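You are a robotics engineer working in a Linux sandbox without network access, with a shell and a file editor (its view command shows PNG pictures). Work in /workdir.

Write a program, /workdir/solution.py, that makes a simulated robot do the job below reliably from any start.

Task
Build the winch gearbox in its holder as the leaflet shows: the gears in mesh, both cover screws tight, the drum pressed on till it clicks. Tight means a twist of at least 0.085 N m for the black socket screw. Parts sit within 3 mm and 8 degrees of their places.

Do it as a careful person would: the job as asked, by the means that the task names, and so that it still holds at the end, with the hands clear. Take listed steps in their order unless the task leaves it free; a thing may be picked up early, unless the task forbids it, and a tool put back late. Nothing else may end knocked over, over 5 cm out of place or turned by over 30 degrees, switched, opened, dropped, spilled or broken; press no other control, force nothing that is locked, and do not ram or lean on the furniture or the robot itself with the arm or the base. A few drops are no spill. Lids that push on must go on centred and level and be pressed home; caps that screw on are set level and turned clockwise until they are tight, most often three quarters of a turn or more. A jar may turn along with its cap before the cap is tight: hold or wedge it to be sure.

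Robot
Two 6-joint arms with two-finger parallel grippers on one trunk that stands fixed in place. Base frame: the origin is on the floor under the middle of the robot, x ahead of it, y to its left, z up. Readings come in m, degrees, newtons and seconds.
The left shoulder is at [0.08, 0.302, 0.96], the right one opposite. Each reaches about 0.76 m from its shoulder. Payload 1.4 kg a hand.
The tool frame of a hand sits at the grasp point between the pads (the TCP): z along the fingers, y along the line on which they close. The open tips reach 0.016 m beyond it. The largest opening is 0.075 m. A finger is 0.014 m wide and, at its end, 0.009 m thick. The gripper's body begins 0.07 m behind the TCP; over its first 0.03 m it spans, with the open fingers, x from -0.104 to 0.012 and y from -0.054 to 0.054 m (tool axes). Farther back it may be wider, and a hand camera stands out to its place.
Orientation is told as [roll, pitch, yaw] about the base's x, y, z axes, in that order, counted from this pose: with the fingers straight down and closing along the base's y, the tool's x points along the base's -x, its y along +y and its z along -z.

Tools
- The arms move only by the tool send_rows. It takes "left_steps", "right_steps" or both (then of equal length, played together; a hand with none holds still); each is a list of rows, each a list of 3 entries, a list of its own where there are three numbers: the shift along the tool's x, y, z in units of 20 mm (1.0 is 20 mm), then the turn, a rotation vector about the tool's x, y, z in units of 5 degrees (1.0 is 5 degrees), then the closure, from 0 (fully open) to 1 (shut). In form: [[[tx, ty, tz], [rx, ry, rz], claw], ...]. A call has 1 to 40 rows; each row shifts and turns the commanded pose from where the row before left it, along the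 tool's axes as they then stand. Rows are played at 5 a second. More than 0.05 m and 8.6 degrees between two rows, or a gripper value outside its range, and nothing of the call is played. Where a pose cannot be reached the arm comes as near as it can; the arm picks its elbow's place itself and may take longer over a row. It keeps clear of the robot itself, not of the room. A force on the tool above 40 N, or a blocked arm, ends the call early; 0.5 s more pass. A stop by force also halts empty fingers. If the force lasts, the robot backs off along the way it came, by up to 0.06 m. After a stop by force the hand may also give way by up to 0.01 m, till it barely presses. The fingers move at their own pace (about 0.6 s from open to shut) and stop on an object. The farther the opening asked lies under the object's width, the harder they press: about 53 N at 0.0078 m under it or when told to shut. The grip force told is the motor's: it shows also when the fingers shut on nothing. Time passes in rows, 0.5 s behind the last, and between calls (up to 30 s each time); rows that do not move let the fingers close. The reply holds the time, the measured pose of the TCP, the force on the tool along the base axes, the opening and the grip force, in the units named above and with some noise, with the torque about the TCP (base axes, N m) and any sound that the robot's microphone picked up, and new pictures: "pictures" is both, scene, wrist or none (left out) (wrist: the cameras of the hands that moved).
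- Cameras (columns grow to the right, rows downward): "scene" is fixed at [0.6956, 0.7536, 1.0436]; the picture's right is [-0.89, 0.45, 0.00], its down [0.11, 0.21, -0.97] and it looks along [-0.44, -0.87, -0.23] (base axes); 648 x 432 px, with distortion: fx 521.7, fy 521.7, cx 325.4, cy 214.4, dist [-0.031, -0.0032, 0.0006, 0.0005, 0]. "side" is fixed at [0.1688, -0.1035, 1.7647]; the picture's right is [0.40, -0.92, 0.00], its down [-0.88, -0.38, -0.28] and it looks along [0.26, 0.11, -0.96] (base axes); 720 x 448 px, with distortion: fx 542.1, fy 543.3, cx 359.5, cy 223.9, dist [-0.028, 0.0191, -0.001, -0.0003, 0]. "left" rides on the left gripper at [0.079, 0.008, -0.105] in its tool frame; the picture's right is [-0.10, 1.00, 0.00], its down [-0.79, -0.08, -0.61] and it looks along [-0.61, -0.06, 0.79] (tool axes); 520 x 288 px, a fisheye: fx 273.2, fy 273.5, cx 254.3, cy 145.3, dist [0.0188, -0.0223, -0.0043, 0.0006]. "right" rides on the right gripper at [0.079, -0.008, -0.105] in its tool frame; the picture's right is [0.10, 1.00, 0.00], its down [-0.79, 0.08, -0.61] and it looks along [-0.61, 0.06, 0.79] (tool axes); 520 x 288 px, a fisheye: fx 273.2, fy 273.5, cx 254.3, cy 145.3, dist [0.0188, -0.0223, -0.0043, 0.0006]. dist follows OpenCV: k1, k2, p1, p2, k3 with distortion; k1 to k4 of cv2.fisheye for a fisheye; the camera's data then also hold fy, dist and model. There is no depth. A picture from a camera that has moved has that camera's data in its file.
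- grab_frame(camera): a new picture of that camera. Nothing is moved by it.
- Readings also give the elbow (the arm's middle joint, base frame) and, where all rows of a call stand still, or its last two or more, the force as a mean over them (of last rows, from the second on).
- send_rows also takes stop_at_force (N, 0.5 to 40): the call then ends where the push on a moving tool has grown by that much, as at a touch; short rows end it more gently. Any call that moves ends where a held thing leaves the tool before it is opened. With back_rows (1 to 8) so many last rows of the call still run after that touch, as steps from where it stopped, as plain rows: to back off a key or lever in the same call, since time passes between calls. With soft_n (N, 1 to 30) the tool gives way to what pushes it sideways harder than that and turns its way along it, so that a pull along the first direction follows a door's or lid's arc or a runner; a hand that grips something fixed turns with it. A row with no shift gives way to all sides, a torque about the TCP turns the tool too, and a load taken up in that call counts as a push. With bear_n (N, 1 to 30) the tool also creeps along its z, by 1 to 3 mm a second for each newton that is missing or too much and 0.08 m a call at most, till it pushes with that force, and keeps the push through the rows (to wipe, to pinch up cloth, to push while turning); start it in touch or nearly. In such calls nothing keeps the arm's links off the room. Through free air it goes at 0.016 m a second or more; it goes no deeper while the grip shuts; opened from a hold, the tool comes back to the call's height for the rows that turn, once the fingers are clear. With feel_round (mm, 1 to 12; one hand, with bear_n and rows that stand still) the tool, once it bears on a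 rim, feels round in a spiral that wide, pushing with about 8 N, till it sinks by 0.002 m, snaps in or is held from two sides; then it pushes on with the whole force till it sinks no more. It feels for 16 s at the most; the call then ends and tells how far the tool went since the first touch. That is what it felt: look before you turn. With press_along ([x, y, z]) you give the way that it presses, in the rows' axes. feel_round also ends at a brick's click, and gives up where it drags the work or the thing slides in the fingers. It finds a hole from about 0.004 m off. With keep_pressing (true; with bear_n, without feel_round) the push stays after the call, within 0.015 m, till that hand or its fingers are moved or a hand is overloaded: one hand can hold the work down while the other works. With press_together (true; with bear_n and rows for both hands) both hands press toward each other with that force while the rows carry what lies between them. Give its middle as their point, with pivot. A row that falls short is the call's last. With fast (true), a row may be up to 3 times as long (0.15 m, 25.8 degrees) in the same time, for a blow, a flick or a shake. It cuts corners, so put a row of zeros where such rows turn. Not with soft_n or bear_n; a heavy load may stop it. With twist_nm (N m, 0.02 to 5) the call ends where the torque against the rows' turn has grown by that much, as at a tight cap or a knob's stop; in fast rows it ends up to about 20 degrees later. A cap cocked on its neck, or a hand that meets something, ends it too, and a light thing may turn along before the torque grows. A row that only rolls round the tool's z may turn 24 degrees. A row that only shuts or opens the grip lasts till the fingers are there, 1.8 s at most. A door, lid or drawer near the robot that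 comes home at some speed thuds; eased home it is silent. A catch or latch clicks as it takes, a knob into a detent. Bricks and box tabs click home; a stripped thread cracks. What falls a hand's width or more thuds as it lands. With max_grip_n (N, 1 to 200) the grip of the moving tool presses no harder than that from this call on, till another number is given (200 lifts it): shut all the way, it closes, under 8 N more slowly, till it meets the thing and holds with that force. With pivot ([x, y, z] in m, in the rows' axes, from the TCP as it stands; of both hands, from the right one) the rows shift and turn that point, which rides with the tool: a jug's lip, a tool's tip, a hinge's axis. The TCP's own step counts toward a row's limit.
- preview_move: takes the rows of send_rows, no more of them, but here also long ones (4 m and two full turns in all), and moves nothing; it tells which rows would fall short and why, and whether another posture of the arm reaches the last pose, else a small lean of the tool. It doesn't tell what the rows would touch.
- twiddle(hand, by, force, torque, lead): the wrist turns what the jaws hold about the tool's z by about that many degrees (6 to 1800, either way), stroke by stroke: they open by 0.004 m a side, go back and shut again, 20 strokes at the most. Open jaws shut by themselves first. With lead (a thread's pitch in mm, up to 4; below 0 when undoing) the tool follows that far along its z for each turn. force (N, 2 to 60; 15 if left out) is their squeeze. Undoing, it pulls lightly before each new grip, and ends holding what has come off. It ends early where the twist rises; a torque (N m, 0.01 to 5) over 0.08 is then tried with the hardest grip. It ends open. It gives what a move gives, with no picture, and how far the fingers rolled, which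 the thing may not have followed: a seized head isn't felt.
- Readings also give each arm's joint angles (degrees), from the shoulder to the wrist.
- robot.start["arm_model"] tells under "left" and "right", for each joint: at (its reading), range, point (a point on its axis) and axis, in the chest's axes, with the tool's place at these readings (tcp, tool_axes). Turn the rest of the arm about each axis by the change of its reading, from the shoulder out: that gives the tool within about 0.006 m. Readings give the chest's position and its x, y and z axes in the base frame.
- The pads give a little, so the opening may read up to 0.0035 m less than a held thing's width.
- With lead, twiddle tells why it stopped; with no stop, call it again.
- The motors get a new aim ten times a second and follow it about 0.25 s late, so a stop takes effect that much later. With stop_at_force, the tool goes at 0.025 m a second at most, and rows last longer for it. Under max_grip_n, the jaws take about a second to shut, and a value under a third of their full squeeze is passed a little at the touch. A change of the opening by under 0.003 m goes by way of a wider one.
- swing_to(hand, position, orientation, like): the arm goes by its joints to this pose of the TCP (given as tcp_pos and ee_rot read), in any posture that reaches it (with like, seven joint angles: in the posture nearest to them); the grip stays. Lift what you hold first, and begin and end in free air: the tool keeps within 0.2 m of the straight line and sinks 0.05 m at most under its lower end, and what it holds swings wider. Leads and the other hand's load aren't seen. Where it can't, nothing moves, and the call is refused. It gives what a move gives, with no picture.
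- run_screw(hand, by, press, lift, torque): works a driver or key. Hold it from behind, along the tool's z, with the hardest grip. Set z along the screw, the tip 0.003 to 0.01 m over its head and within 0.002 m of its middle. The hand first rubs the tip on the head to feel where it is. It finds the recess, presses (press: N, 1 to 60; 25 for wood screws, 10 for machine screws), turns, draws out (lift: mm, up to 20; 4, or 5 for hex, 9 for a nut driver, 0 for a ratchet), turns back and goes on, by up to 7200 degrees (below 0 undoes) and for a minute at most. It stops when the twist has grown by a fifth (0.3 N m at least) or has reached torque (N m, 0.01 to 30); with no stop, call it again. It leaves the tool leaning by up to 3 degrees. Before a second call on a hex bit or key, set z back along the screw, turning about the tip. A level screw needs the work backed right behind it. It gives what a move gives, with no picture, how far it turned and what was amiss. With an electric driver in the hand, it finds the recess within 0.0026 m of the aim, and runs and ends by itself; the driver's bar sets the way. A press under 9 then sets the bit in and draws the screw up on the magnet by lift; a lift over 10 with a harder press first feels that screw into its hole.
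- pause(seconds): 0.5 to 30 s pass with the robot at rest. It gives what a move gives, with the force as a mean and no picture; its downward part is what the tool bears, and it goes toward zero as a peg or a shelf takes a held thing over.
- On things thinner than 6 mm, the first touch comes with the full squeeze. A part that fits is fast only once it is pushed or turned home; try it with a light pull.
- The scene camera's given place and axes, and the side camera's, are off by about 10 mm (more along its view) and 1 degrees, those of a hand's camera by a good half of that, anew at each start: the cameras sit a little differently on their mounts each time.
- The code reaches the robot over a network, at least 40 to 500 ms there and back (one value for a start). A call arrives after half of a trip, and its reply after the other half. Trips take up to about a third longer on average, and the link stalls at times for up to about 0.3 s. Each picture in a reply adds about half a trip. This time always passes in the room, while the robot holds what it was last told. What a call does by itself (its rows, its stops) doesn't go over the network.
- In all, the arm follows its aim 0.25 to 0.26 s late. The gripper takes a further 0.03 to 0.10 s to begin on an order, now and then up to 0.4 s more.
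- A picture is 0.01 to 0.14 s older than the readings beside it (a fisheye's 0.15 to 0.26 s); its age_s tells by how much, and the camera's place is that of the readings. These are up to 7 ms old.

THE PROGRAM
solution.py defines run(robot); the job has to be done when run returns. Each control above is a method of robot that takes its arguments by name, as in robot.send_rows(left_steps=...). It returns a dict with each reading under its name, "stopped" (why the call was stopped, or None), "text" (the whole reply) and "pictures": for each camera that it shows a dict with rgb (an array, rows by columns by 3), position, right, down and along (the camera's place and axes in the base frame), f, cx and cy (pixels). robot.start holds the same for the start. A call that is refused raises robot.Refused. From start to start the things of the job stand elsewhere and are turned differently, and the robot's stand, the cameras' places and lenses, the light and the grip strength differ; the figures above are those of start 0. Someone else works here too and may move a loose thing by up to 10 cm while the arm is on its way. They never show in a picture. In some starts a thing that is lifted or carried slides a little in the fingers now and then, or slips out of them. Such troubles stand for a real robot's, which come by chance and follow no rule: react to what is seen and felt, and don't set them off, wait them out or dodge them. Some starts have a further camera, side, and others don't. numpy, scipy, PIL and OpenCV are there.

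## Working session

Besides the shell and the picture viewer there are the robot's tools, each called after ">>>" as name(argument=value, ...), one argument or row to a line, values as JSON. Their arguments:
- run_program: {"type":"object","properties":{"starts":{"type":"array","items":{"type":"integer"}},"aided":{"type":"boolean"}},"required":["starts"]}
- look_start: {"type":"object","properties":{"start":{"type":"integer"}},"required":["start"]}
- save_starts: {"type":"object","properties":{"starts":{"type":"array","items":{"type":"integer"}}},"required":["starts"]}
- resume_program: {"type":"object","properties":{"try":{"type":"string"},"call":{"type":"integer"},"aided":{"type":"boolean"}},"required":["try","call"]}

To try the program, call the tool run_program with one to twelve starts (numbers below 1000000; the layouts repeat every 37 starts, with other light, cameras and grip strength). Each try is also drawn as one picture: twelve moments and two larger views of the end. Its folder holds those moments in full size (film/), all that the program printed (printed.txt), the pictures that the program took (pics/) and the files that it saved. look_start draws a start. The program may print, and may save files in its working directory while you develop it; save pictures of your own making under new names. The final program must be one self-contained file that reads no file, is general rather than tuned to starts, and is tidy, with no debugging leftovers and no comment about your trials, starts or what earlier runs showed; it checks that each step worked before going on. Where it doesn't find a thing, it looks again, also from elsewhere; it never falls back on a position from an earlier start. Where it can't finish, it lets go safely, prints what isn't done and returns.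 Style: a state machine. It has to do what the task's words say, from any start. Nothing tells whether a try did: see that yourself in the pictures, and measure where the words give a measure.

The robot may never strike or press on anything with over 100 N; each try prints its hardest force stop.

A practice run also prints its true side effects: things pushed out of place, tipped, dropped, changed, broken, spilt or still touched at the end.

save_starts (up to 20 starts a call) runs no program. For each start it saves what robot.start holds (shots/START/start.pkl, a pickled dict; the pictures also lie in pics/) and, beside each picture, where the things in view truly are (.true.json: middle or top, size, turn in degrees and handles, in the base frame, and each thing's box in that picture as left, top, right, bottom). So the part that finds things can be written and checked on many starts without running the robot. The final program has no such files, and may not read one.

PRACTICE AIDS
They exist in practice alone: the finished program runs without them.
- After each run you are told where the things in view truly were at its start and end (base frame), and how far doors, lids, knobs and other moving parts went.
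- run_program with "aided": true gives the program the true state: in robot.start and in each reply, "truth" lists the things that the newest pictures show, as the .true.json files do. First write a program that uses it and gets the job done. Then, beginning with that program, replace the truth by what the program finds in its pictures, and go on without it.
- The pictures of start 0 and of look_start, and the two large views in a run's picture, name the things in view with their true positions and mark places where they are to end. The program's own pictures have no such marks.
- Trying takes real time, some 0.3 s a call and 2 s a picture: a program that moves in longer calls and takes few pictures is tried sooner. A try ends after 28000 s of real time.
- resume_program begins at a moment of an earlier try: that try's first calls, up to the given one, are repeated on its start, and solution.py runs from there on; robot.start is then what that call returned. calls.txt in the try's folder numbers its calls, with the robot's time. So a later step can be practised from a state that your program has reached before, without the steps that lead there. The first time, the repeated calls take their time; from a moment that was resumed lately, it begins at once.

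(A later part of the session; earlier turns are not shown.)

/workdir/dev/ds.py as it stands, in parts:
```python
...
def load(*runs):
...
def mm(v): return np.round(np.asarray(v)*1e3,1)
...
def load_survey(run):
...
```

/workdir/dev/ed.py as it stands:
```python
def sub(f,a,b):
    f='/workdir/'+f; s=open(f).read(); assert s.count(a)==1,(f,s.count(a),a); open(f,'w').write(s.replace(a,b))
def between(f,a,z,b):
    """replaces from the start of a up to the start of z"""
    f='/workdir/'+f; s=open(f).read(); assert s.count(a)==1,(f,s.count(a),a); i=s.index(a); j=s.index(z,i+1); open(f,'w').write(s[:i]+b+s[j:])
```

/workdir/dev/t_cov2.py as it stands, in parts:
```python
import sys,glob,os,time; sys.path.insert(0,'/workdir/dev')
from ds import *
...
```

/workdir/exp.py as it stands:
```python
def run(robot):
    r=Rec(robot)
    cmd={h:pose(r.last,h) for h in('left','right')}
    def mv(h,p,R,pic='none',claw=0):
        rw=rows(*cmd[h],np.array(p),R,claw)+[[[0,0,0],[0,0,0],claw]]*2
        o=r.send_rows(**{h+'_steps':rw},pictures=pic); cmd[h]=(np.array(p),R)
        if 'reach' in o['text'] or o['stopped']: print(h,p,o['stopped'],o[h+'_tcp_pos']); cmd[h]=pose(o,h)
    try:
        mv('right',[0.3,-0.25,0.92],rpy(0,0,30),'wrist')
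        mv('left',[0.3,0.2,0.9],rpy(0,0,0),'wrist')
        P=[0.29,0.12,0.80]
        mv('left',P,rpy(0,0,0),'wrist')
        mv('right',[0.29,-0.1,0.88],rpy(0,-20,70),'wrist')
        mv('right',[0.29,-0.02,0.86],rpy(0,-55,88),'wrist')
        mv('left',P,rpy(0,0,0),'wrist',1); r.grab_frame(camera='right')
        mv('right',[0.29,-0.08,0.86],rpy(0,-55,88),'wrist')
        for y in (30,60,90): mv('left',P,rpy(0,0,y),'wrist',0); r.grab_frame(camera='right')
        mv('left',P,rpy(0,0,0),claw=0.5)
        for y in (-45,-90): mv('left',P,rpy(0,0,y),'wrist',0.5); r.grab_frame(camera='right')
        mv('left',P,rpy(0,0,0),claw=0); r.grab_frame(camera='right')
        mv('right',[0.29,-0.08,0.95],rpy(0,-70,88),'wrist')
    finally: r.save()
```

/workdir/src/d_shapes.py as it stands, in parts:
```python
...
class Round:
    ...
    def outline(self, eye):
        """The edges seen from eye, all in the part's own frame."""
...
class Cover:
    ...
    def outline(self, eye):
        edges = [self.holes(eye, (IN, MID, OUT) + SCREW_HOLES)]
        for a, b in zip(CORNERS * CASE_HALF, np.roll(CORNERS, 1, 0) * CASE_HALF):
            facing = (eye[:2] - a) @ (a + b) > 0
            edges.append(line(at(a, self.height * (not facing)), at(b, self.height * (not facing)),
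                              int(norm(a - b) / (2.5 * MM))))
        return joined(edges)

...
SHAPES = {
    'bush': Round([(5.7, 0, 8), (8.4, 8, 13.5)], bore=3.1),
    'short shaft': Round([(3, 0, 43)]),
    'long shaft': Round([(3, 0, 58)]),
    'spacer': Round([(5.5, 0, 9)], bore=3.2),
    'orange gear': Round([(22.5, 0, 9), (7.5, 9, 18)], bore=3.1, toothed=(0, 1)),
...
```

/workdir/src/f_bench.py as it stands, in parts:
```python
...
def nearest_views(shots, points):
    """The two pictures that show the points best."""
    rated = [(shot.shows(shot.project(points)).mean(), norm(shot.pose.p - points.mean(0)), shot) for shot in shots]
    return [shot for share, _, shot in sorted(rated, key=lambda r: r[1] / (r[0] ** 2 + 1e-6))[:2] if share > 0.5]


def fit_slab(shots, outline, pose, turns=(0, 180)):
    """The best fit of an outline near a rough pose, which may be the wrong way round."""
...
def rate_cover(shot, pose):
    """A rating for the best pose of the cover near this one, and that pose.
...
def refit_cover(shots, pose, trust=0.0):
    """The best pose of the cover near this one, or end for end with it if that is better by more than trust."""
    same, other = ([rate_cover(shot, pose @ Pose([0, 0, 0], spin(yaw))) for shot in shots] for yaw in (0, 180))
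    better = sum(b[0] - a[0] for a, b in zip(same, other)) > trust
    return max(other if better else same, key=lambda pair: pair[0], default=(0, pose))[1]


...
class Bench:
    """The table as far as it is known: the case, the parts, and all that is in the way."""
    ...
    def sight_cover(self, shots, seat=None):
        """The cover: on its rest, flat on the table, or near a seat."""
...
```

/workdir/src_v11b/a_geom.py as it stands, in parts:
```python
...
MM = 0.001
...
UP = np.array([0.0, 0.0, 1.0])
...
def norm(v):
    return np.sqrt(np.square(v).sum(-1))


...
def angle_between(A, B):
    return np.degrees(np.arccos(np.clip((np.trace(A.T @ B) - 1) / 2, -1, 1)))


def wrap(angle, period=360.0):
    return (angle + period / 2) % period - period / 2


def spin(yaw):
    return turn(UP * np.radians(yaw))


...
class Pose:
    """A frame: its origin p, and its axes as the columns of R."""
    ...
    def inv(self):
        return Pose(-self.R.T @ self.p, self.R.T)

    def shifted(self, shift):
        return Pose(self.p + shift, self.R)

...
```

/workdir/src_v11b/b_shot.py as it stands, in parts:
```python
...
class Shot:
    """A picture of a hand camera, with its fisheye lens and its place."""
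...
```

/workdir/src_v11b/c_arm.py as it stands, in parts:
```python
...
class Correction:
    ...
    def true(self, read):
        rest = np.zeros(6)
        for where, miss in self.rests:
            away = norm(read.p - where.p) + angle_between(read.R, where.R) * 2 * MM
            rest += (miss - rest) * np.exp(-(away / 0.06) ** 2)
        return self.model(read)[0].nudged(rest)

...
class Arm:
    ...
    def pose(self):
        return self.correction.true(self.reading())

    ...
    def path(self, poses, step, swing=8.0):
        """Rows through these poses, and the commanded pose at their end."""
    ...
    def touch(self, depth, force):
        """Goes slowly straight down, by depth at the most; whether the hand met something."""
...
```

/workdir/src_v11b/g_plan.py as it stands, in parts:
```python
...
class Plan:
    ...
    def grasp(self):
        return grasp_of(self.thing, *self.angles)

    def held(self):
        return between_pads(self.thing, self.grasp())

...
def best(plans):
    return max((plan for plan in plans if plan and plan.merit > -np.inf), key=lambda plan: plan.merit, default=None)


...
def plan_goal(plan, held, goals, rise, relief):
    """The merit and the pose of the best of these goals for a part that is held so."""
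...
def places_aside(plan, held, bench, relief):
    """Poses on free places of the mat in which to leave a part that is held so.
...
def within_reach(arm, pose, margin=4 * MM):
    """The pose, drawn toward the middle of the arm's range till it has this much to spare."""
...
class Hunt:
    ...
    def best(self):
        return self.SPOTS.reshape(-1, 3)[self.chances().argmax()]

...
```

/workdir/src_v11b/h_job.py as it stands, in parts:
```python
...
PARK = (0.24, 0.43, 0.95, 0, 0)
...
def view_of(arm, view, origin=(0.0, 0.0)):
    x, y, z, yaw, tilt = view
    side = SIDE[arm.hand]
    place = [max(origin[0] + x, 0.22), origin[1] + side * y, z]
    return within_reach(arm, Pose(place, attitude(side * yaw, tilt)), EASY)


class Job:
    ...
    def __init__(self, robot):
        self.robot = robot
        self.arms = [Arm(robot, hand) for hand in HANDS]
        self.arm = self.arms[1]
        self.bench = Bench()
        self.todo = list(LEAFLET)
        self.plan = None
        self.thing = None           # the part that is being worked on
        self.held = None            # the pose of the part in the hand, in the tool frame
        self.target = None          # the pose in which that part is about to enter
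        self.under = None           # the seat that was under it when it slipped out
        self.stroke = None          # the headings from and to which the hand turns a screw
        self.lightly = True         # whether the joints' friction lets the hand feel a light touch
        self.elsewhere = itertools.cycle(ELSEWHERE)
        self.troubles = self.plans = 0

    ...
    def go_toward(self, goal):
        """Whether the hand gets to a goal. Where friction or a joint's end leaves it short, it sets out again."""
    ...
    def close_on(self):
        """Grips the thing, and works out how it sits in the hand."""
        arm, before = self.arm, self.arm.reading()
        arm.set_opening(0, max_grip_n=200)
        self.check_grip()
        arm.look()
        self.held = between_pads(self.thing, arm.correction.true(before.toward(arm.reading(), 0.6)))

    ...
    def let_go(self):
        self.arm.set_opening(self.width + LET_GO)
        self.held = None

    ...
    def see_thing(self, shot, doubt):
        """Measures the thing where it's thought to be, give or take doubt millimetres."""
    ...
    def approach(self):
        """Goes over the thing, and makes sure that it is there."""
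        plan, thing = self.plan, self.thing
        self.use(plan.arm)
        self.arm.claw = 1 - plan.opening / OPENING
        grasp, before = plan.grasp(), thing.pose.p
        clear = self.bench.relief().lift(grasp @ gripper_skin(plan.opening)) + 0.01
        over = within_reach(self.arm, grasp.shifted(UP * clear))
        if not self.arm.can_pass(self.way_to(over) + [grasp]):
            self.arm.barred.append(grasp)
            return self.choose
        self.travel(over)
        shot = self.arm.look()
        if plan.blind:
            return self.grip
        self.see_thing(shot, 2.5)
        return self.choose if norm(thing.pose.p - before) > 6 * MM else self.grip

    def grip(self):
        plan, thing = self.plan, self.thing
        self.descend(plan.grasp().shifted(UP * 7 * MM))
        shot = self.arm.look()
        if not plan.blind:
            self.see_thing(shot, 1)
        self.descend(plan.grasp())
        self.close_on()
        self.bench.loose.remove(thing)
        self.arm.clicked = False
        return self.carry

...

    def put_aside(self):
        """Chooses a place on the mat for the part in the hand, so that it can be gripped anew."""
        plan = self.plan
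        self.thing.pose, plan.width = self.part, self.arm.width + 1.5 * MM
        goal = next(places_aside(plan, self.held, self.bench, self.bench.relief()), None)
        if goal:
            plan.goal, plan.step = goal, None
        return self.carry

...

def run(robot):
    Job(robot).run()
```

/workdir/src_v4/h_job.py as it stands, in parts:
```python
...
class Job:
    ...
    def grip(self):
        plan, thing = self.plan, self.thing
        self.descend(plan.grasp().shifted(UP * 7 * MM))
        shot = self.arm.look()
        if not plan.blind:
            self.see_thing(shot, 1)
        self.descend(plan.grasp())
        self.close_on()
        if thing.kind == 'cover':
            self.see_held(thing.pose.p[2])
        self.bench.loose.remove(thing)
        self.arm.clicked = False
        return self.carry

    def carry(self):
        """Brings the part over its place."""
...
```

```bash
cd /workdir && python3 - <<'E'
import sys; sys.path.insert(0,'/workdir/dev')
from ed import *
f='src/h_job.py'
sub(f,'''        grasp, before = plan.grasp(), thing.pose.p
''','''        grasp, before = plan.grasp(), thing.pose
''')
sub(f,'''        self.see_thing(shot, 2.5)
        return self.choose if norm(thing.pose.p - before) > 6 * MM else self.grip
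''','''        if thing.kind == 'cover':
            thing.pose = refit_cover([shot], thing.pose, 0.1)
        self.see_thing(shot, 2.5)
        if norm(thing.pose.p - before.p) < 6 * MM and angle_between(thing.pose.R, before.R) < 6:
            return self.grip
        return self.examine if thing.kind == 'cover' and not thing.examined else self.choose
''')
sub(f,'''        self.close_on()
        self.bench.loose.remove(thing)
        self.arm.clicked = False
''','''        self.close_on()
        self.bench.loose.remove(thing)
        self.origin, self.arm.clicked = thing.pose, False
''')
sub(f,'''        self.target = None          # the pose in which that part is about to enter
''','''        self.origin = None          # the pose from which that part was taken
        self.target = None          # the pose in which it is about to enter
''')
between(f,'''    def put_aside(self):''','''def run(robot):''','''    def place_aside(self):
        """Where the part in the hand can be left: on the mat or where it came from, which suits the cover best."""
        plan, relief = self.plan, self.bench.relief()
        back = self.origin if plan_goal(plan, self.held, [self.origin], 0.02, relief)[0] > -np.inf else None
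        if back and self.thing.kind == 'cover':
            return back
        return next(places_aside(plan, self.held, self.bench, relief), back)

    def put_aside(self):
        """Chooses a place for the part in the hand, so that it can be gripped anew."""
        plan = self.plan
        self.thing.pose, plan.width = self.part, self.arm.width + 1.5 * MM
        if goal := self.place_aside():
            plan.goal, plan.step = goal, None
        return self.carry

    def finish(self):
        """Sets down what is still in the hand, and moves the hand away."""
        if self.held:
            if goal := self.place_aside():
                self.go_toward(within_reach(self.arm, goal.shifted(UP * 0.015) @ self.held.inv()))
            self.arm.touch(self.height, 8)
        if self.held or self.stroke:
            self.let_go()
        self.go_toward(view_of(self.arm, PARK))
        return None


''')
E
cat > dev/t_cov3.py <<'E'
import sys,glob,os,time; sys.path.insert(0,'/workdir/dev')
from ds import *
C=SHAPES['cover']
def un(d):
    s=Shot.__new__(Shot); s.__dict__=dict(d); s.rgb=d['rgb'].astype(np.float32); s.hidden=np.unpackbits(d['hidden']).reshape(288,520)>0; s.mat_colour=np.array([62.,104,92]); s.pose,s.tool=Pose(*d['pose']),Pose(*d['tool']); return s
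for f in (sorted(glob.glob('v/sv_*.pkl'))+sorted(glob.glob('v/cv_*.pkl')))[int(sys.argv[1])::2]:
    run=f[5:-4]
    if 'sv_' in f:
        S,case,T=load_survey(run); t=[t for t in T if 'gearbox cover' in t['name']][0]; ref=np.array(t['centre'])
    else:
        D=pickle.load(open(f,'rb')); S=[un(d) for d in D['survey']]; case=Pose(*D['case']); ref=D['cover'][0]
    B=Bench(); B.case=case; t0=time.time(); p=B.sight_cover(S)[0].pose; dt=time.time()-t0
    V=nearest_views(S,p@C.outline(UP)[0]); r=[[rate_cover(s,p@Pose([0,0,0],spin(y)))[0] for s in V] for y in (0,180)]
    a,b=(fit_slab(S,case_outline,case,(y,))[1] for y in (0,180))
    print(f'{run:14s} {dt:.1f}s yaw {wrap(p.yaw-case.yaw):6.1f} off {mm((p.p-ref)[:2])} margin {sum(r[0])-sum(r[1]):.2f}  case {a:.2f} {b:.2f}',flush=True)
E
(python3 dev/t_cov3.py 0 > /tmp/e0.txt 2>&1 & python3 dev/t_cov3.py 1 > /tmp/e1.txt 2>&1; wait); sort /tmp/e0.txt /tmp/e1.txt; grep -n -i "cover" runs/041_start12/log.txt | tail -20
```

```text
038_start15    4.3s yaw   -6.0 off [ 0.1 -0.1] margin 0.55  case 0.78 0.58
038_start25    4.0s yaw   -6.8 off [-0.4 -0.6] margin 0.48  case 0.79 0.59
038_start27    5.7s yaw    1.9 off [ 0.2 -0.6] margin 0.48  case 0.88 0.64
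038_start38    5.7s yaw  -33.6 off [-0.2 -0.5] margin 0.65  case 0.86 0.63
038_start54    4.3s yaw  -28.6 off [-0.5 -0.7] margin 0.32  case 0.85 0.62
038_start58    4.9s yaw  -20.3 off [-0.6  0.3] margin 0.70  case 0.74 0.54
038_start65    4.6s yaw    8.0 off [ 0.1 -0.9] margin 0.38  case 0.78 0.58
038_start72    5.9s yaw   -1.7 off [-0.2  0.4] margin 0.58  case 0.78 0.54
039_start22    5.7s yaw    6.9 off [-0.6 -0.4] margin 0.35  case 0.89 0.62
039_start27    6.2s yaw    2.0 off [ 0.2 -0.7] margin 0.50  case 0.87 0.63
039_start33    8.4s yaw   20.2 off [-0.5  0.1] margin 0.59  case 0.85 0.63
039_start34    8.4s yaw  -13.9 off [-0.6 -0.9] margin 0.50  case 0.87 0.63
039_start38    6.6s yaw  -33.7 off [-0.2 -0.5] margin 0.68  case 0.84 0.61
039_start54    6.4s yaw  -28.6 off [-0.5 -0.6] margin 0.60  case 0.83 0.61
039_start65    6.2s yaw    7.5 off [ 0.2 -0.8] margin 0.36  case 0.76 0.56
039_start72    7.5s yaw   -2.0 off [0.  0.4] margin 0.66  case 0.81 0.58
041_start12    10.4s yaw    3.2 off [ 0.3 -0.6] margin 0.37  case 0.69 0.51
041_start14    8.9s yaw    5.2 off [-0.5 -0.8] margin 0.62  case 0.88 0.63
041_start19    7.4s yaw  -16.6 off [-0.4  0.1] margin 0.50  case 0.83 0.58
041_start20    6.8s yaw  -14.1 off [ 0.  -0.2] margin 0.40  case 0.86 0.60
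041_start24    7.3s yaw  -26.3 off [-0.2 -0.8] margin 0.77  case 0.86 0.61
041_start26    8.3s yaw  -28.0 off [0.1 0.5] margin 0.54  case 0.85 0.62
041_start29    7.6s yaw   -0.4 off [-0.3 -0.5] margin 0.39  case 0.78 0.56
041_start6     6.4s yaw  -28.8 off [-0.  -0.9] margin 0.59  case 0.86 0.64
042_start30    7.3s yaw  -29.1 off [-0.1 -0.7] margin 0.62  case 0.82 0.61
042_start31    6.8s yaw  -19.7 off [-0.1  0.3] margin 0.71  case 0.85 0.63
042_start32    8.2s yaw   -3.3 off [0.2 0. ] margin 0.69  case 0.86 0.63
042_start36    6.7s yaw    1.6 off [-0.1 -0. ] margin 0.45  case 0.88 0.67
043_start149   7.9s yaw  -33.6 off [-0.4 -1.3] margin 0.63  case 0.75 0.53
043_start154   9.8s yaw  -28.6 off [-0.4 -0.7] margin 0.70  case 0.85 0.62
043_start160   6.4s yaw    3.5 off [ 0.2 -0.2] margin 0.76  case 0.84 0.65
043_start162   6.8s yaw    5.2 off [-0.3 -0.9] margin 0.58  case 0.85 0.62
043_start168   9.9s yaw  -14.0 off [ 0.2 -0.3] margin 0.54  case 0.85 0.61
043_start172   7.5s yaw  -26.3 off [-0.4 -0.3] margin 0.34  case 0.70 0.49
043_start176   8.0s yaw    6.8 off [-0.1 -0.9] margin 0.37  case 0.76 0.56
043_start178   7.5s yaw  -29.0 off [-0.1 -0.8] margin 0.62  case 0.84 0.62
043_start179   6.0s yaw  -19.7 off [-0.  -0.9] margin 0.33  case 0.77 0.54
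043_start180   5.0s yaw   -3.0 off [ 0.2 -1. ] margin 0.29  case 0.87 0.64
043_start183   7.4s yaw   -1.8 off [-0.3  0.3] margin 0.48  case 0.84 0.59
043_start184   7.2s yaw    1.8 off [ 0.6 -0.1] margin 0.26  case 0.87 0.62
044_start100   7.5s yaw  -28.1 off [0. 0.] margin 0.47  case 0.87 0.62
044_start101   6.5s yaw    2.0 off [ 0. -0.] margin 0.31  case 0.83 0.59
044_start102   8.2s yaw    7.2 off [-0.1 -0.4] margin 0.46  case 0.79 0.57
044_start103   7.3s yaw   -0.7 off [-0.4 -0.1] margin 0.16  case 0.85 0.61
044_start104   5.2s yaw  -29.1 off [-0.1 -0.3] margin 0.54  case 0.82 0.58
044_start105   7.8s yaw  -19.7 off [ 0. -0.] margin 0.65  case 0.85 0.63
044_start106   6.6s yaw   -3.3 off [ 0. -0.] margin 0.51  case 0.78 0.57
044_start107   7.2s yaw   20.1 off [0.1 0. ] margin 0.60  case 0.84 0.62
044_start108   8.1s yaw  -14.2 off [0.1 0. ] margin 0.51  case 0.86 0.65
044_start109   7.3s yaw   -2.7 off [0.2 0. ] margin 0.51  case 0.82 0.58
044_start110   8.2s yaw    1.6 off [0. 0.] margin 0.19  case 0.73 0.53
044_start111   8.2s yaw  -20.9 off [ 0. -0.] margin 0.71  case 0.86 0.63
683: 364  896.1 == survey cover
713: 393  980.8    case [360.5  -0.  740. ] 0.02 block [513.3  71.2 740. ] cover [ 533 -116  750] drum [ 428 -129  740] screw [559 153 740] screw [ 602 -147  740]
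714: 393  980.8 == choose cover
715: 393  980.8 !! TROUBLE no way was found to take the cover
716: 393  980.8 == recover cover
717: 393  980.8 == survey cover
747: 422 1066.2    case [360.5  -0.  740. ] 0.02 block [513.3  71.3 740. ] cover [ 534 -116  750] drum [ 428 -132  740] screw [558 154 740] screw [ 603 -146  740]
748: 422 1066.2 == choose cover
749: 422 1066.2 !! TROUBLE no way was found to take the cover
750: 422 1066.2 == recover cover
751: 422 1066.2 == survey cover
781: 451 1152.3    case [360.5  -0.  740. ] 0.02 block [513.2  71.3 740. ] cover [ 533 -116  750] drum [ 427 -129  740] screw [558 154 740] screw [ 603 -146  740]
782: 451 1152.3 == choose cover
783: 451 1152.3 !! TROUBLE no way was found to take the cover
784: 451 1152.3 == recover cover
785: 451 1152.3 == survey cover
815: 480 1237.9    case [360.5  -0.  740. ] 0.02 block [513.2  71.3 740. ] cover [ 534 -116  750] drum [ 427 -128  740] screw [558 154 740] screw [ 603 -146  740]
816: 480 1237.9 == choose cover
817: 480 1237.9 !! TROUBLE no way was found to take the cover
818: 480 1237.9 == finish cover
```

```bash
cd /workdir; cat dev/t_plan.py dev/truthbench.py; ls shots/18 shots/18/pics 2>/dev/null; python3 - <<'E'
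import json,glob
seen={}
for f in glob.glob('/workdir/shots/18/pics/*.true.json'):
    d=json.load(open(f))
    for t in (d if isinstance(d,list) else d.get('things',[])):
        c=t.get('centre') or t.get('middle') or t.get('top'); seen[(t['name'],tuple(c))]=t.get('turn',t.get('yaw'))
for k,v in sorted(seen.items()): print(k,v)
E
timeout 100 python3 dev/t_plan.py 18
```

```text
exec(open('/workdir/dev/truthbench.py').read())
import time
for s in map(int,sys.argv[1:]):
    B,T=full_bench(s); A=fake_arms(s); t0=time.time(); o=''
    for step in [q for q in LEAFLET if q.work=='fit']:
        for _ in range(2):
            th=B.of_kind(step.kind); p=best(plan_fitting(A,B,t,step) for t in th) or best(plan_staging(A,B,t,step) for t in th)
            if not p: o+=f' NONE({step.kind} {np.round(th[0].pose.p[:2],2)})'; B.loose.remove(th[0]); B.fitted.append(Thing(step.kind,B.case@Pose([0,step.place,step.seat]))); break
            if p.step:
                o+=f' {step.kind[:2]}{p.arm.hand[0].upper()}{p.angles[1]}'+'n'*int(p.opening-GRIPS[step.kind].width<.01); B.loose.remove(p.thing); B.fitted.append(Thing(step.kind,p.goal)); break
            o+=f' [{p.arm.hand[0].upper()}{p.angles}]'; p.thing.pose=p.goal
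    print(s,np.round(B.case.p[:2],2),f'{time.time()-t0:.0f}s',o,flush=True)
exec(open('/workdir/dev/survey.py').read())
WANT=[s.kind for s in LEAFLET]
def truth_bench(s):
    T=layout(s); B=Bench(); B.mat[:]=True
    for t in T:
        n=t['name']; c=np.array(t['centre']); k=KINDS.get(n)
        if 'case' in n: B.case=Pose(at(c,TABLE),spin(t['yaw']+90))
        elif 'parts block' in n: B.block=Pose(at(c,TABLE),spin(t['yaw']+90))
        elif 'gearbox cover' in n: B.rest=Pose(at(c,TABLE),spin(t['yaw']+90)); B.loose.append(Thing('cover',B.rest.shifted(UP*REST_TOP)))
        elif k: B.loose.append(Thing(k,Pose(at(c,TABLE+HOLE_FLOOR if 'shaft' in k else .756 if c[2]>.76 else TABLE))))
        elif 'feeder' in n and 'size' in t:
            m=(abs((CELLS-at(c,0))@spin(t['yaw']))[...,:2]<np.array(t['size'][:2])/2+.015).all(-1); B.ground[m]=80
    B.bare=B.table=(CELLS[...,0]>.16)&(CELLS[...,0]<.8)&(B.ground==0)
    return B,T
def fake_arms(s):
    r=Fake(); r.start=pickle.load(open(f'/workdir/shots/{s}/start.pkl','rb')); A=[Arm(r,h) for h in HANDS]
    for a in A: a.mount=a.nominal
    return A
def full_bench(s):
    B,T=truth_bench(s)
    if B.case is None:
        p=pickle.load(open(f'/workdir/shots/{s}/start.pkl','rb'))['pictures']['scene']; r,g,b=p['rgb'].astype(float).transpose(2,0,1)
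        m=grown(grown((b>1.45*g)&(r>1.1*g)&(b>1.15*r),-1),1); _,_,st,c=cv2.connectedComponentsWithStats(np.uint8(m)); best_=None
        for k in np.argsort(-st[1:,4])+1:
            d=np.array(p['along'])+np.array(p['right'])*(c[k][0]-p['cx'])/p['f']+np.array(p['down'])*(c[k][1]-p['cy'])/p['f']; q=p['position']+d*(.762-p['position'][2])/d[2]
            if .25<q[0]<.52 and abs(q[1])<.16: break
        B.case=Pose(at(q,TABLE))
    sh=sorted(B.of_kind('short shaft'),key=lambda t:norm(t.pose.p-B.of_kind('long shaft')[0].pose.p)); u=unit(sh[1].pose.p-B.of_kind('long shaft')[0].pose.p)
    B.block=Pose(at(sh[1].pose.p-u*.085,TABLE),spin(np.degrees(np.arctan2(-u[0],u[1]))))
    d=CELLS-B.case.p; B.mat=(d[...,0]>-.11)&(d[...,0]<.25)&(abs(d[...,1])<.25)
    B.bare=B.table=(CELLS[...,0]>.16)&(CELLS[...,0]<.8)&(B.ground==0)
    return B,T
shots/18:
pics
start.pkl

shots/18/pics:
000_left.json
000_left.png
000_left.true.json
000_right.json
000_right.png
000_right.true.json
000_scene.json
000_scene.png
000_scene.true.json
000_side.json
000_side.png
000_side.true.json
('address label', (0.596, 0.34, 0.815)) -90.0
('black socket screw', (0.52, 0.147, 0.748)) -3.0
('black socket screw', (0.583, -0.286, 0.748)) 43.0
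('black spacer', (0.423, 0.074, 0.744)) -149.0
('blue output gear', (0.427, -0.207, 0.744)) 25.0
('bronze bush', (0.385, 0.02, 0.747)) 90.0
('bronze bush', (0.454, 0.285, 0.747)) 2.0
('bronze bush', (0.711, 0.07, 0.747)) -155.0
('clear gearbox cover', (0.683, -0.159, 0.753)) -65.0
('long steel shaft', (0.644, 0.084, 0.777)) -89.0
('orange double gear', (0.498, 0.099, 0.749)) 178.0
('purple gearbox case', (0.48, -0.05, 0.763)) -90.0
('red winch drum', (0.516, -0.23, 0.751)) 41.0
('short steel shaft', (0.643, 0.152, 0.769)) -89.0
('short steel shaft', (0.644, 0.118, 0.769)) -89.0
('white pinion', (0.388, -0.146, 0.749)) -93.0
```

View /workdir/shots/18/pics/000_scene.png

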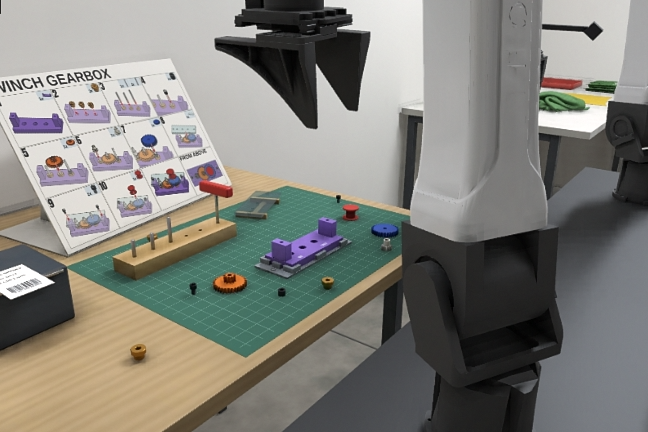

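```bash
cd /workdir && cat mk.sh; cat dev/jobdev.py; cat ex/e23.py
```

```text
#!/bin/bash
# mk.sh exp.py : dev build
cd /workdir; cat src/*.py dev/harness.py $1 > solution.py; python3 -m py_compile solution.py && echo built
# ---- logging wrappers ----
def _truth(kind, p):
    c = [t for t in REC.truth or [] if all(w in t['name'] for w in kind.split())]
    t = min(c, key=lambda t: norm(np.array(t['centre']) - p)) if c else None
    return t and (t['centre'], t['tilt'], t['yaw'])
def _sounds(r): return ' | '.join(l for l in r['text'].split('\n') if not any(k in l for k in ('left_', 'right_', 'chest', 't: ', 'joints allow', 'stopped in')))
def _state(name):
    f = getattr(Job, name)
    def g(self):
        L('==', name, self.todo[0].kind if self.todo else '')
        try: nxt = f(self)
        except Trouble as e: L('!! TROUBLE', e); raise
        if name == 'choose' and self.plan and self.todo:
            p = self.plan; L('   plan', p.thing.kind, mm(p.thing.pose.p), p.arm.hand, p.angles, mm(p.opening), 'goal', mm(p.goal.p), round((p.goal @ p.held().inv()).yaw), 'step' if p.step else 'ASIDE', p.merit, 'BLIND' * bool(p.blind), 'tilt', round((p.goal @ p.held().inv()).tilt))
        if name in ('search', 'examine'):
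            t = self.thing; L('   found', t.kind, round(t.evidence, 2), mm(t.middle), round(t.pose.yaw), round(t.lean), _truth(t.kind, t.middle), nxt.__name__)
        if name == 'survey':
            b = self.bench; L('   case', mm(b.case.p), b.case.yaw, 'block', b.block and mm(b.block.p), *[f'{t.kind}{"~" * int(not t.upright)} {np.round(t.pose.p * 1e3).astype(int)}' for t in b.loose])
        return nxt
    g.__name__ = name; setattr(Job, name, g)
STATES = 'orient survey search examine choose approach grip carry set_down thread seat feel inspect take_again reach_screw run_down tighten check_screw press recover put_aside finish'.split()
_align = align
def align(shot, outline, pose, cov, search=0):
    out, share = _align(shot, outline, pose, cov, search); who = sys._getframe(1).f_code.co_name
    if who not in ('see_thing', 'see_case', 'inspect', 'reach_screw', 'check_screw'): return out, share
    L('     ', who, mm(out.p), 'd', dm(out.minus(pose)), f'share {share:.2f}', '' if shot.located else 'UNLOCATED', _truth(JOB.thing.kind, out.p) or '' if who != 'see_case' else '')
    if who != 'see_case':
        big = np.ptp(outline(UP)[0], axis=0).max() > .06; zoomed(shot, [(outline, out)], who, 165 if big else 70)
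    return out, share
_send = Arm.send
def _s(self, rows, aim, **k):
    if REC.t > CAP[0]: L('## CAP'); raise ValueError('cap')
    r = _send(self, rows, aim, **k); who = [sys._getframe(i).f_code.co_name for i in (1, 2, 3)]
    if who[0] == 'snap': return r
    p = (self.pose @ JOB.held).p if JOB.held else self.pose.p
    near = JOB.held and JOB.plan.step and JOB.bench.case.inv() @ p - [0, JOB.plan.step.place, 0]
    L('        ', who[2] if who[1] == 'sink' else '', who[1], who[0], len(rows), ('rel', mm(near)) if JOB.held and JOB.plan.step and norm(near[:2]) < .02 else mm(p), 'F', self.force.round(0), 'w', mm(self.width), 'STOP' * bool(r), ('T', self.value('wrist_torque')[2], round(self.pose.yaw)) if who[0] == 'twist' or who[1] == 'run_down' else '', _sounds(self.reply)[:300])
    return r
Arm.send = _s
_look = Arm.look
def _l(self, picture=None):
    fresh = picture is None
    if fresh: picture = self.snap(); was = self.pose
    s = _look(self, picture); who = sys._getframe(1).f_code.co_name
    if fresh:
        rel = JOB.held and JOB.plan.step and who == 'thread' and mm(JOB.bench.case.inv() @ JOB.part.p - [0, JOB.plan.step.place, 0])
        L('      look', who, mm(self.pose.p - was.p), '' if s.located else 'UNLOCATED', rel if isinstance(rel, np.ndarray) else '')
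    return s
Arm.look = _l
_sb = Job.see_block
def _sb1(self, shot):
    was = self.thing.pose.p; o = _sb(self, shot); L('      see_block', o, mm(self.thing.pose.p), mm(self.thing.pose.p - was), _truth(self.thing.kind, was)); return o
Job.see_block = _sb1
JOB = None; SKIP = (); _skips = [0]
def dev_main(robot):
    global JOB
    for n in STATES:
        if hasattr(Job, n): _state(n)
    JOB = Job(robot)
    if SKIP:
        f = Job.survey
        def survey(self):
            n = f(self); self.todo = [s for k, s in enumerate(LEAFLET) if k not in SKIP]; Job.survey = f; return n
        Job.survey = survey
    JOB.run()
def skip_failures(most=3):
    _recover = Job.recover
    def recover(self):
        nxt = _recover(self)
        if not self.held and self.troubles > most:
            L('## SKIP STEP'); self.arm.set_opening(.05); self.plan = None; self.troubles = self.plans = 0; self.todo.pop(0); _skips[0] += 1
            return self.choose if _skips[0] < 4 else self.finish
        return nxt
    Job.recover = recover
CAP = [1900]
_lk = Thing.likeness
def _lk1(self, shot):
    o = _lk(self, shot)
    if sys._getframe(1).f_code.co_name in ('inspect', 'see_thing'): L('      likeness', o[0])
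    return o
Thing.likeness = _lk1
_st = shaft_top
def shaft_top(shot, up):
    o = _st(shot, up); L('      shaft_top', mm(o[0]), o[1], _truth('steel shaft', up.p - UP * .025)); return o
CAP[0] = 2000
_done = Job.done
def _d(self):
    T = REC.truth or []; c = [t for t in T if 'gearbox case' in t['name']]
    for t in T if c else ():
        d = np.array(t['centre']) - c[0]['centre']
        if abs(d[0]) < .03 and abs(d[1]) < .07 and t['tilt'] > 20 and any(w in t['name'] for w in ('bush', 'shaft')):
            L('## BROKEN', t['name'], mm(d), t['tilt']); raise ValueError('broken')
    return _done(self)
Job.done = _d
```

```bash
cd /workdir; ls; ls src src_v11 ex | head -80; wc -l src/*.py; cmp solution.py final_v11.py && echo same; ls runs | tail -5; cat mk.sh
```

```text
__pycache__
base.py
cal1.pkl
cal2.pkl
cal3.pkl
dev
ex
exp.py
final_v11.py
fing.pkl
fing.py
fr.py
g1.pkl
g1.py
g2.py
grid0.py
grid1.py
k1.py
kin0.py
last.sh
lay.py
lay2.py
lg.sh
mk.sh
mont.py
pics
runs
shots
solution.py
src
src_v0
src_v1
src_v10
src_v11
src_v11b
src_v2
src_v3
src_v4
src_v5
src_v6
src_v7
src_v8
src_v9
start0
t1.py
t2.py
t3.py
t4.py
t5.py
t6.py
v
vis0.py
ex:
common.py
common2.py
common3.py
common4.py
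e1.py
e10.py
e11.py
e12.py
e13.py
e14.py
e15.py
e16.py
e17.py
e18.py
e19.py
e2.py
e20.py
e21.py
e22.py
e23.py
e24.py
e25.py
e26.py
e3.py
e4.py
e5.py
e6.py
e7.py
e8.py
e9.py
none.py

src:
a_geom.py
b_shot.py
c_arm.py
d_shapes.py
e_relief.py
f_bench.py
g_plan.py
h_job.py

src_v11:
a_geom.py
b_shot.py
c_arm.py
d_shapes.py
e_relief.py
f_bench.py
g_plan.py
h_job.py
   118 src/a_geom.py
   289 src/b_shot.py
   290 src/c_arm.py
   233 src/d_shapes.py
    93 src/e_relief.py
   545 src/f_bench.py
   462 src/g_plan.py
   686 src/h_job.py
  2716 total
same
044_start107
044_start108
044_start109
044_start110
044_start111
#!/bin/bash
# mk.sh exp.py : dev build
cd /workdir; cat src/*.py dev/harness.py $1 > solution.py; python3 -m py_compile solution.py && echo built
```

```bash
cd /workdir; diff -u <(cat src_v11/*.py) <(cat src/*.py); cat dev/jobdev.py
```

```text
--- /dev/fd/63	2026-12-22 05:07:01.993549041 +0000
+++ /dev/fd/62	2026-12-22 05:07:01.993549041 +0000
@@ -804,8 +804,12 @@
     height = 6 * MM
     radius = norm(CASE_HALF)
 
+    def holes(self, eye, places=(IN, MID, OUT)):
+        """The rims of its holes. Only those for the shafts tell its ends apart."""
+        return joined([ring(3.3 * MM, self.height, 12, (0, y)) for y in places])
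+
     def outline(self, eye):
-        edges = [ring(3.3 * MM, self.height, 12, (0, y)) for y in (IN, MID, OUT) + SCREW_HOLES]
+        edges = [self.holes(eye, (IN, MID, OUT) + SCREW_HOLES)]
         for a, b in zip(CORNERS * CASE_HALF, np.roll(CORNERS, 1, 0) * CASE_HALF):
             facing = (eye[:2] - a) @ (a + b) > 0
             edges.append(line(at(a, self.height * (not facing)), at(b, self.height * (not facing)),
@@ -1245,6 +1249,27 @@
     return max(fits, key=lambda fit: fit[1])
 
 
+def rate_cover(shot, pose):
+    """A rating for the best pose of the cover near this one, and that pose.
+
+    Its faint edges are easily taken for those of its rest, so there are many starts, and its holes count extra.
+    """
+    cover, rated = SHAPES['cover'], []
+    for x, yaw in itertools.product(range(-9, 10, 3), repeat=2):
+        fit, share = align(shot, cover.outline, pose @ Pose([x * MM, 0, 0], spin(yaw)),
+                           freedom((0, 0, 1.5), (1, 4, 0), pose.R), 2.5)
+        holes = align(shot, cover.holes, fit, freedom((0, 0, 0.2), (0.4, 0.4, 0)))[1]
+        rated.append((share + holes / 2 - 5 * norm(fit.p - pose.p), fit))
+    return max(rated, key=lambda pair: pair[0])
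+
+
+def refit_cover(shots, pose, trust=0.0):
+    """The best pose of the cover near this one, or end for end with it if that is better by more than trust."""
+    same, other = ([rate_cover(shot, pose @ Pose([0, 0, 0], spin(yaw))) for shot in shots] for yaw in (0, 180))
+    better = sum(b[0] - a[0] for a, b in zip(same, other)) > trust
+    return max(other if better else same, key=lambda pair: pair[0], default=(0, pose))[1]
+
+
 def find_case(shots):
     pose, merit = find_slab(top_view(shots, PURPLE, TABLE + FLOOR, 0.35), CASE_HALF)
     if merit < 0.3:
@@ -1351,12 +1376,14 @@
 
     def sight_cover(self, shots, seat=None):
         """The cover: on its rest, flat on the table, or near a seat."""
-        found = [fit_slab(shots, SHAPES['cover'].outline, seat, (0,))] if seat else []
+        outline = SHAPES['cover'].outline
+        found = [fit_slab(shots, outline, seat, (0,))] if seat else []
         found = [fit for fit in found if fit[1] > 0.45]
         for z in (REST_TOP, 0) if self.rest else (REST_TOP,):
             pose, merit = find_slab(top_view(shots, ('glass',), TABLE + z + 4 * MM), CASE_HALF)
             if merit > 0.3:
-                found.append(fit_slab(shots, SHAPES['cover'].outline, pose.shifted(UP * z)))
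+                pose, share = fit_slab(shots, outline, pose.shifted(UP * z))
+                found.append((refit_cover(nearest_views(shots, pose @ outline(UP)[0]), pose), share))
         if not found:
             return []
         pose = max(found, key=lambda fit: fit[1])[0]
@@ -2052,7 +2079,8 @@
         self.plan = None
         self.thing = None           # the part that is being worked on
         self.held = None            # the pose of the part in the hand, in the tool frame
-        self.target = None          # the pose in which that part is about to enter
+        self.origin = None          # the pose from which that part was taken
+        self.target = None          # the pose in which it is about to enter
         self.under = None           # the seat that was under it when it slipped out
         self.stroke = None          # the headings from and to which the hand turns a screw
         self.lightly = True         # whether the joints' friction lets the hand feel a light touch
@@ -2363,7 +2391,7 @@
         plan, thing = self.plan, self.thing
         self.use(plan.arm)
         self.arm.claw = 1 - plan.opening / OPENING
-        grasp, before = plan.grasp(), thing.pose.p
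+        grasp, before = plan.grasp(), thing.pose
         clear = self.bench.relief().lift(grasp @ gripper_skin(plan.opening)) + 0.01
         over = within_reach(self.arm, grasp.shifted(UP * clear))
         if not self.arm.can_pass(self.way_to(over) + [grasp]):
@@ -2373,8 +2401,12 @@
         shot = self.arm.look()
         if plan.blind:
             return self.grip
+        if thing.kind == 'cover':
+            thing.pose = refit_cover([shot], thing.pose, 0.1)
         self.see_thing(shot, 2.5)
-        return self.choose if norm(thing.pose.p - before) > 6 * MM else self.grip
+        if norm(thing.pose.p - before.p) < 6 * MM and angle_between(thing.pose.R, before.R) < 6:
+            return self.grip
+        return self.examine if thing.kind == 'cover' and not thing.examined else self.choose
 
     def grip(self):
         plan, thing = self.plan, self.thing
@@ -2385,7 +2417,7 @@
         self.descend(plan.grasp())
         self.close_on()
         self.bench.loose.remove(thing)
-        self.arm.clicked = False
+        self.origin, self.arm.clicked = thing.pose, False
         return self.carry
 
     def carry(self):
@@ -2652,17 +2684,27 @@
             arm.barred.append(plan.grasp())
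         return self.search
 
+    def place_aside(self):
+        """Where the part in the hand can be left: on the mat or where it came from, which suits the cover best."""
+        plan, relief = self.plan, self.bench.relief()
+        back = self.origin if plan_goal(plan, self.held, [self.origin], 0.02, relief)[0] > -np.inf else None
+        if back and self.thing.kind == 'cover':
+            return back
+        return next(places_aside(plan, self.held, self.bench, relief), back)
+
     def put_aside(self):
-        """Chooses a place on the mat for the part in the hand, so that it can be gripped anew."""
+        """Chooses a place for the part in the hand, so that it can be gripped anew."""
         plan = self.plan
         self.thing.pose, plan.width = self.part, self.arm.width + 1.5 * MM
-        goal = next(places_aside(plan, self.held, self.bench, self.bench.relief()), None)
-        if goal:
+        if goal := self.place_aside():
             plan.goal, plan.step = goal, None
         return self.carry
 
     def finish(self):
+        """Sets down what is still in the hand, and moves the hand away."""
         if self.held:
+            if goal := self.place_aside():
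+                self.go_toward(within_reach(self.arm, goal.shifted(UP * 0.015) @ self.held.inv()))
             self.arm.touch(self.height, 8)
         if self.held or self.stroke:
             self.let_go()
# ---- logging wrappers ----
def _truth(kind, p):
    c = [t for t in REC.truth or [] if all(w in t['name'] for w in kind.split())]
    t = min(c, key=lambda t: norm(np.array(t['centre']) - p)) if c else None
    return t and (t['centre'], t['tilt'], t['yaw'])
def _sounds(r): return ' | '.join(l for l in r['text'].split('\n') if not any(k in l for k in ('left_', 'right_', 'chest', 't: ', 'joints allow', 'stopped in')))
def _state(name):
    f = getattr(Job, name)
    def g(self):
        L('==', name, self.todo[0].kind if self.todo else '')
        try: nxt = f(self)
        except Trouble as e: L('!! TROUBLE', e); raise
        if name == 'choose' and self.plan and self.todo:
            p = self.plan; L('   plan', p.thing.kind, mm(p.thing.pose.p), p.arm.hand, p.angles, mm(p.opening), 'goal', mm(p.goal.p), round((p.goal @ p.held().inv()).yaw), 'step' if p.step else 'ASIDE', p.merit, 'BLIND' * bool(p.blind), 'tilt', round((p.goal @ p.held().inv()).tilt))
        if name in ('search', 'examine'):
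            t = self.thing; L('   found', t.kind, round(t.evidence, 2), mm(t.middle), round(t.pose.yaw), round(t.lean), _truth(t.kind, t.middle), nxt.__name__)
        if name == 'survey':
            b = self.bench; L('   case', mm(b.case.p), b.case.yaw, 'block', b.block and mm(b.block.p), *[f'{t.kind}{"~" * int(not t.upright)} {np.round(t.pose.p * 1e3).astype(int)}' for t in b.loose])
        return nxt
    g.__name__ = name; setattr(Job, name, g)
STATES = 'orient survey search examine choose approach grip carry set_down thread seat feel inspect take_again reach_screw run_down tighten check_screw press recover put_aside finish'.split()
_align = align
def align(shot, outline, pose, cov, search=0):
    out, share = _align(shot, outline, pose, cov, search); who = sys._getframe(1).f_code.co_name
    if who not in ('see_thing', 'see_case', 'inspect', 'reach_screw', 'check_screw'): return out, share
    L('     ', who, mm(out.p), 'd', dm(out.minus(pose)), f'share {share:.2f}', '' if shot.located else 'UNLOCATED', _truth(JOB.thing.kind, out.p) or '' if who != 'see_case' else '')
    if who != 'see_case':
        big = np.ptp(outline(UP)[0], axis=0).max() > .06; zoomed(shot, [(outline, out)], who, 165 if big else 70)
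    return out, share
_send = Arm.send
def _s(self, rows, aim, **k):
    if REC.t > CAP[0]: L('## CAP'); raise ValueError('cap')
    r = _send(self, rows, aim, **k); who = [sys._getframe(i).f_code.co_name for i in (1, 2, 3)]
    if who[0] == 'snap': return r
    p = (self.pose @ JOB.held).p if JOB.held else self.pose.p
    near = JOB.held and JOB.plan.step and JOB.bench.case.inv() @ p - [0, JOB.plan.step.place, 0]
    L('        ', who[2] if who[1] == 'sink' else '', who[1], who[0], len(rows), ('rel', mm(near)) if JOB.held and JOB.plan.step and norm(near[:2]) < .02 else mm(p), 'F', self.force.round(0), 'w', mm(self.width), 'STOP' * bool(r), ('T', self.value('wrist_torque')[2], round(self.pose.yaw)) if who[0] == 'twist' or who[1] == 'run_down' else '', _sounds(self.reply)[:300])
    return r
Arm.send = _s
_look = Arm.look
def _l(self, picture=None):
    fresh = picture is None
    if fresh: picture = self.snap(); was = self.pose
    s = _look(self, picture); who = sys._getframe(1).f_code.co_name
    if fresh:
        rel = JOB.held and JOB.plan.step and who == 'thread' and mm(JOB.bench.case.inv() @ JOB.part.p - [0, JOB.plan.step.place, 0])
        L('      look', who, mm(self.pose.p - was.p), '' if s.located else 'UNLOCATED', rel if isinstance(rel, np.ndarray) else '')
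    return s
Arm.look = _l
_sb = Job.see_block
def _sb1(self, shot):
    was = self.thing.pose.p; o = _sb(self, shot); L('      see_block', o, mm(self.thing.pose.p), mm(self.thing.pose.p - was), _truth(self.thing.kind, was)); return o
Job.see_block = _sb1
JOB = None; SKIP = (); _skips = [0]
def dev_main(robot):
    global JOB
    for n in STATES:
        if hasattr(Job, n): _state(n)
    JOB = Job(robot)
    if SKIP:
        f = Job.survey
        def survey(self):
            n = f(self); self.todo = [s for k, s in enumerate(LEAFLET) if k not in SKIP]; Job.survey = f; return n
        Job.survey = survey
    JOB.run()
def skip_failures(most=3):
    _recover = Job.recover
    def recover(self):
        nxt = _recover(self)
        if not self.held and self.troubles > most:
            L('## SKIP STEP'); self.arm.set_opening(.05); self.plan = None; self.troubles = self.plans = 0; self.todo.pop(0); _skips[0] += 1
            return self.choose if _skips[0] < 4 else self.finish
        return nxt
    Job.recover = recover
CAP = [1900]
_lk = Thing.likeness
def _lk1(self, shot):
    o = _lk(self, shot)
    if sys._getframe(1).f_code.co_name in ('inspect', 'see_thing'): L('      likeness', o[0])
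    return o
Thing.likeness = _lk1
_st = shaft_top
def shaft_top(shot, up):
    o = _st(shot, up); L('      shaft_top', mm(o[0]), o[1], _truth('steel shaft', up.p - UP * .025)); return o
```

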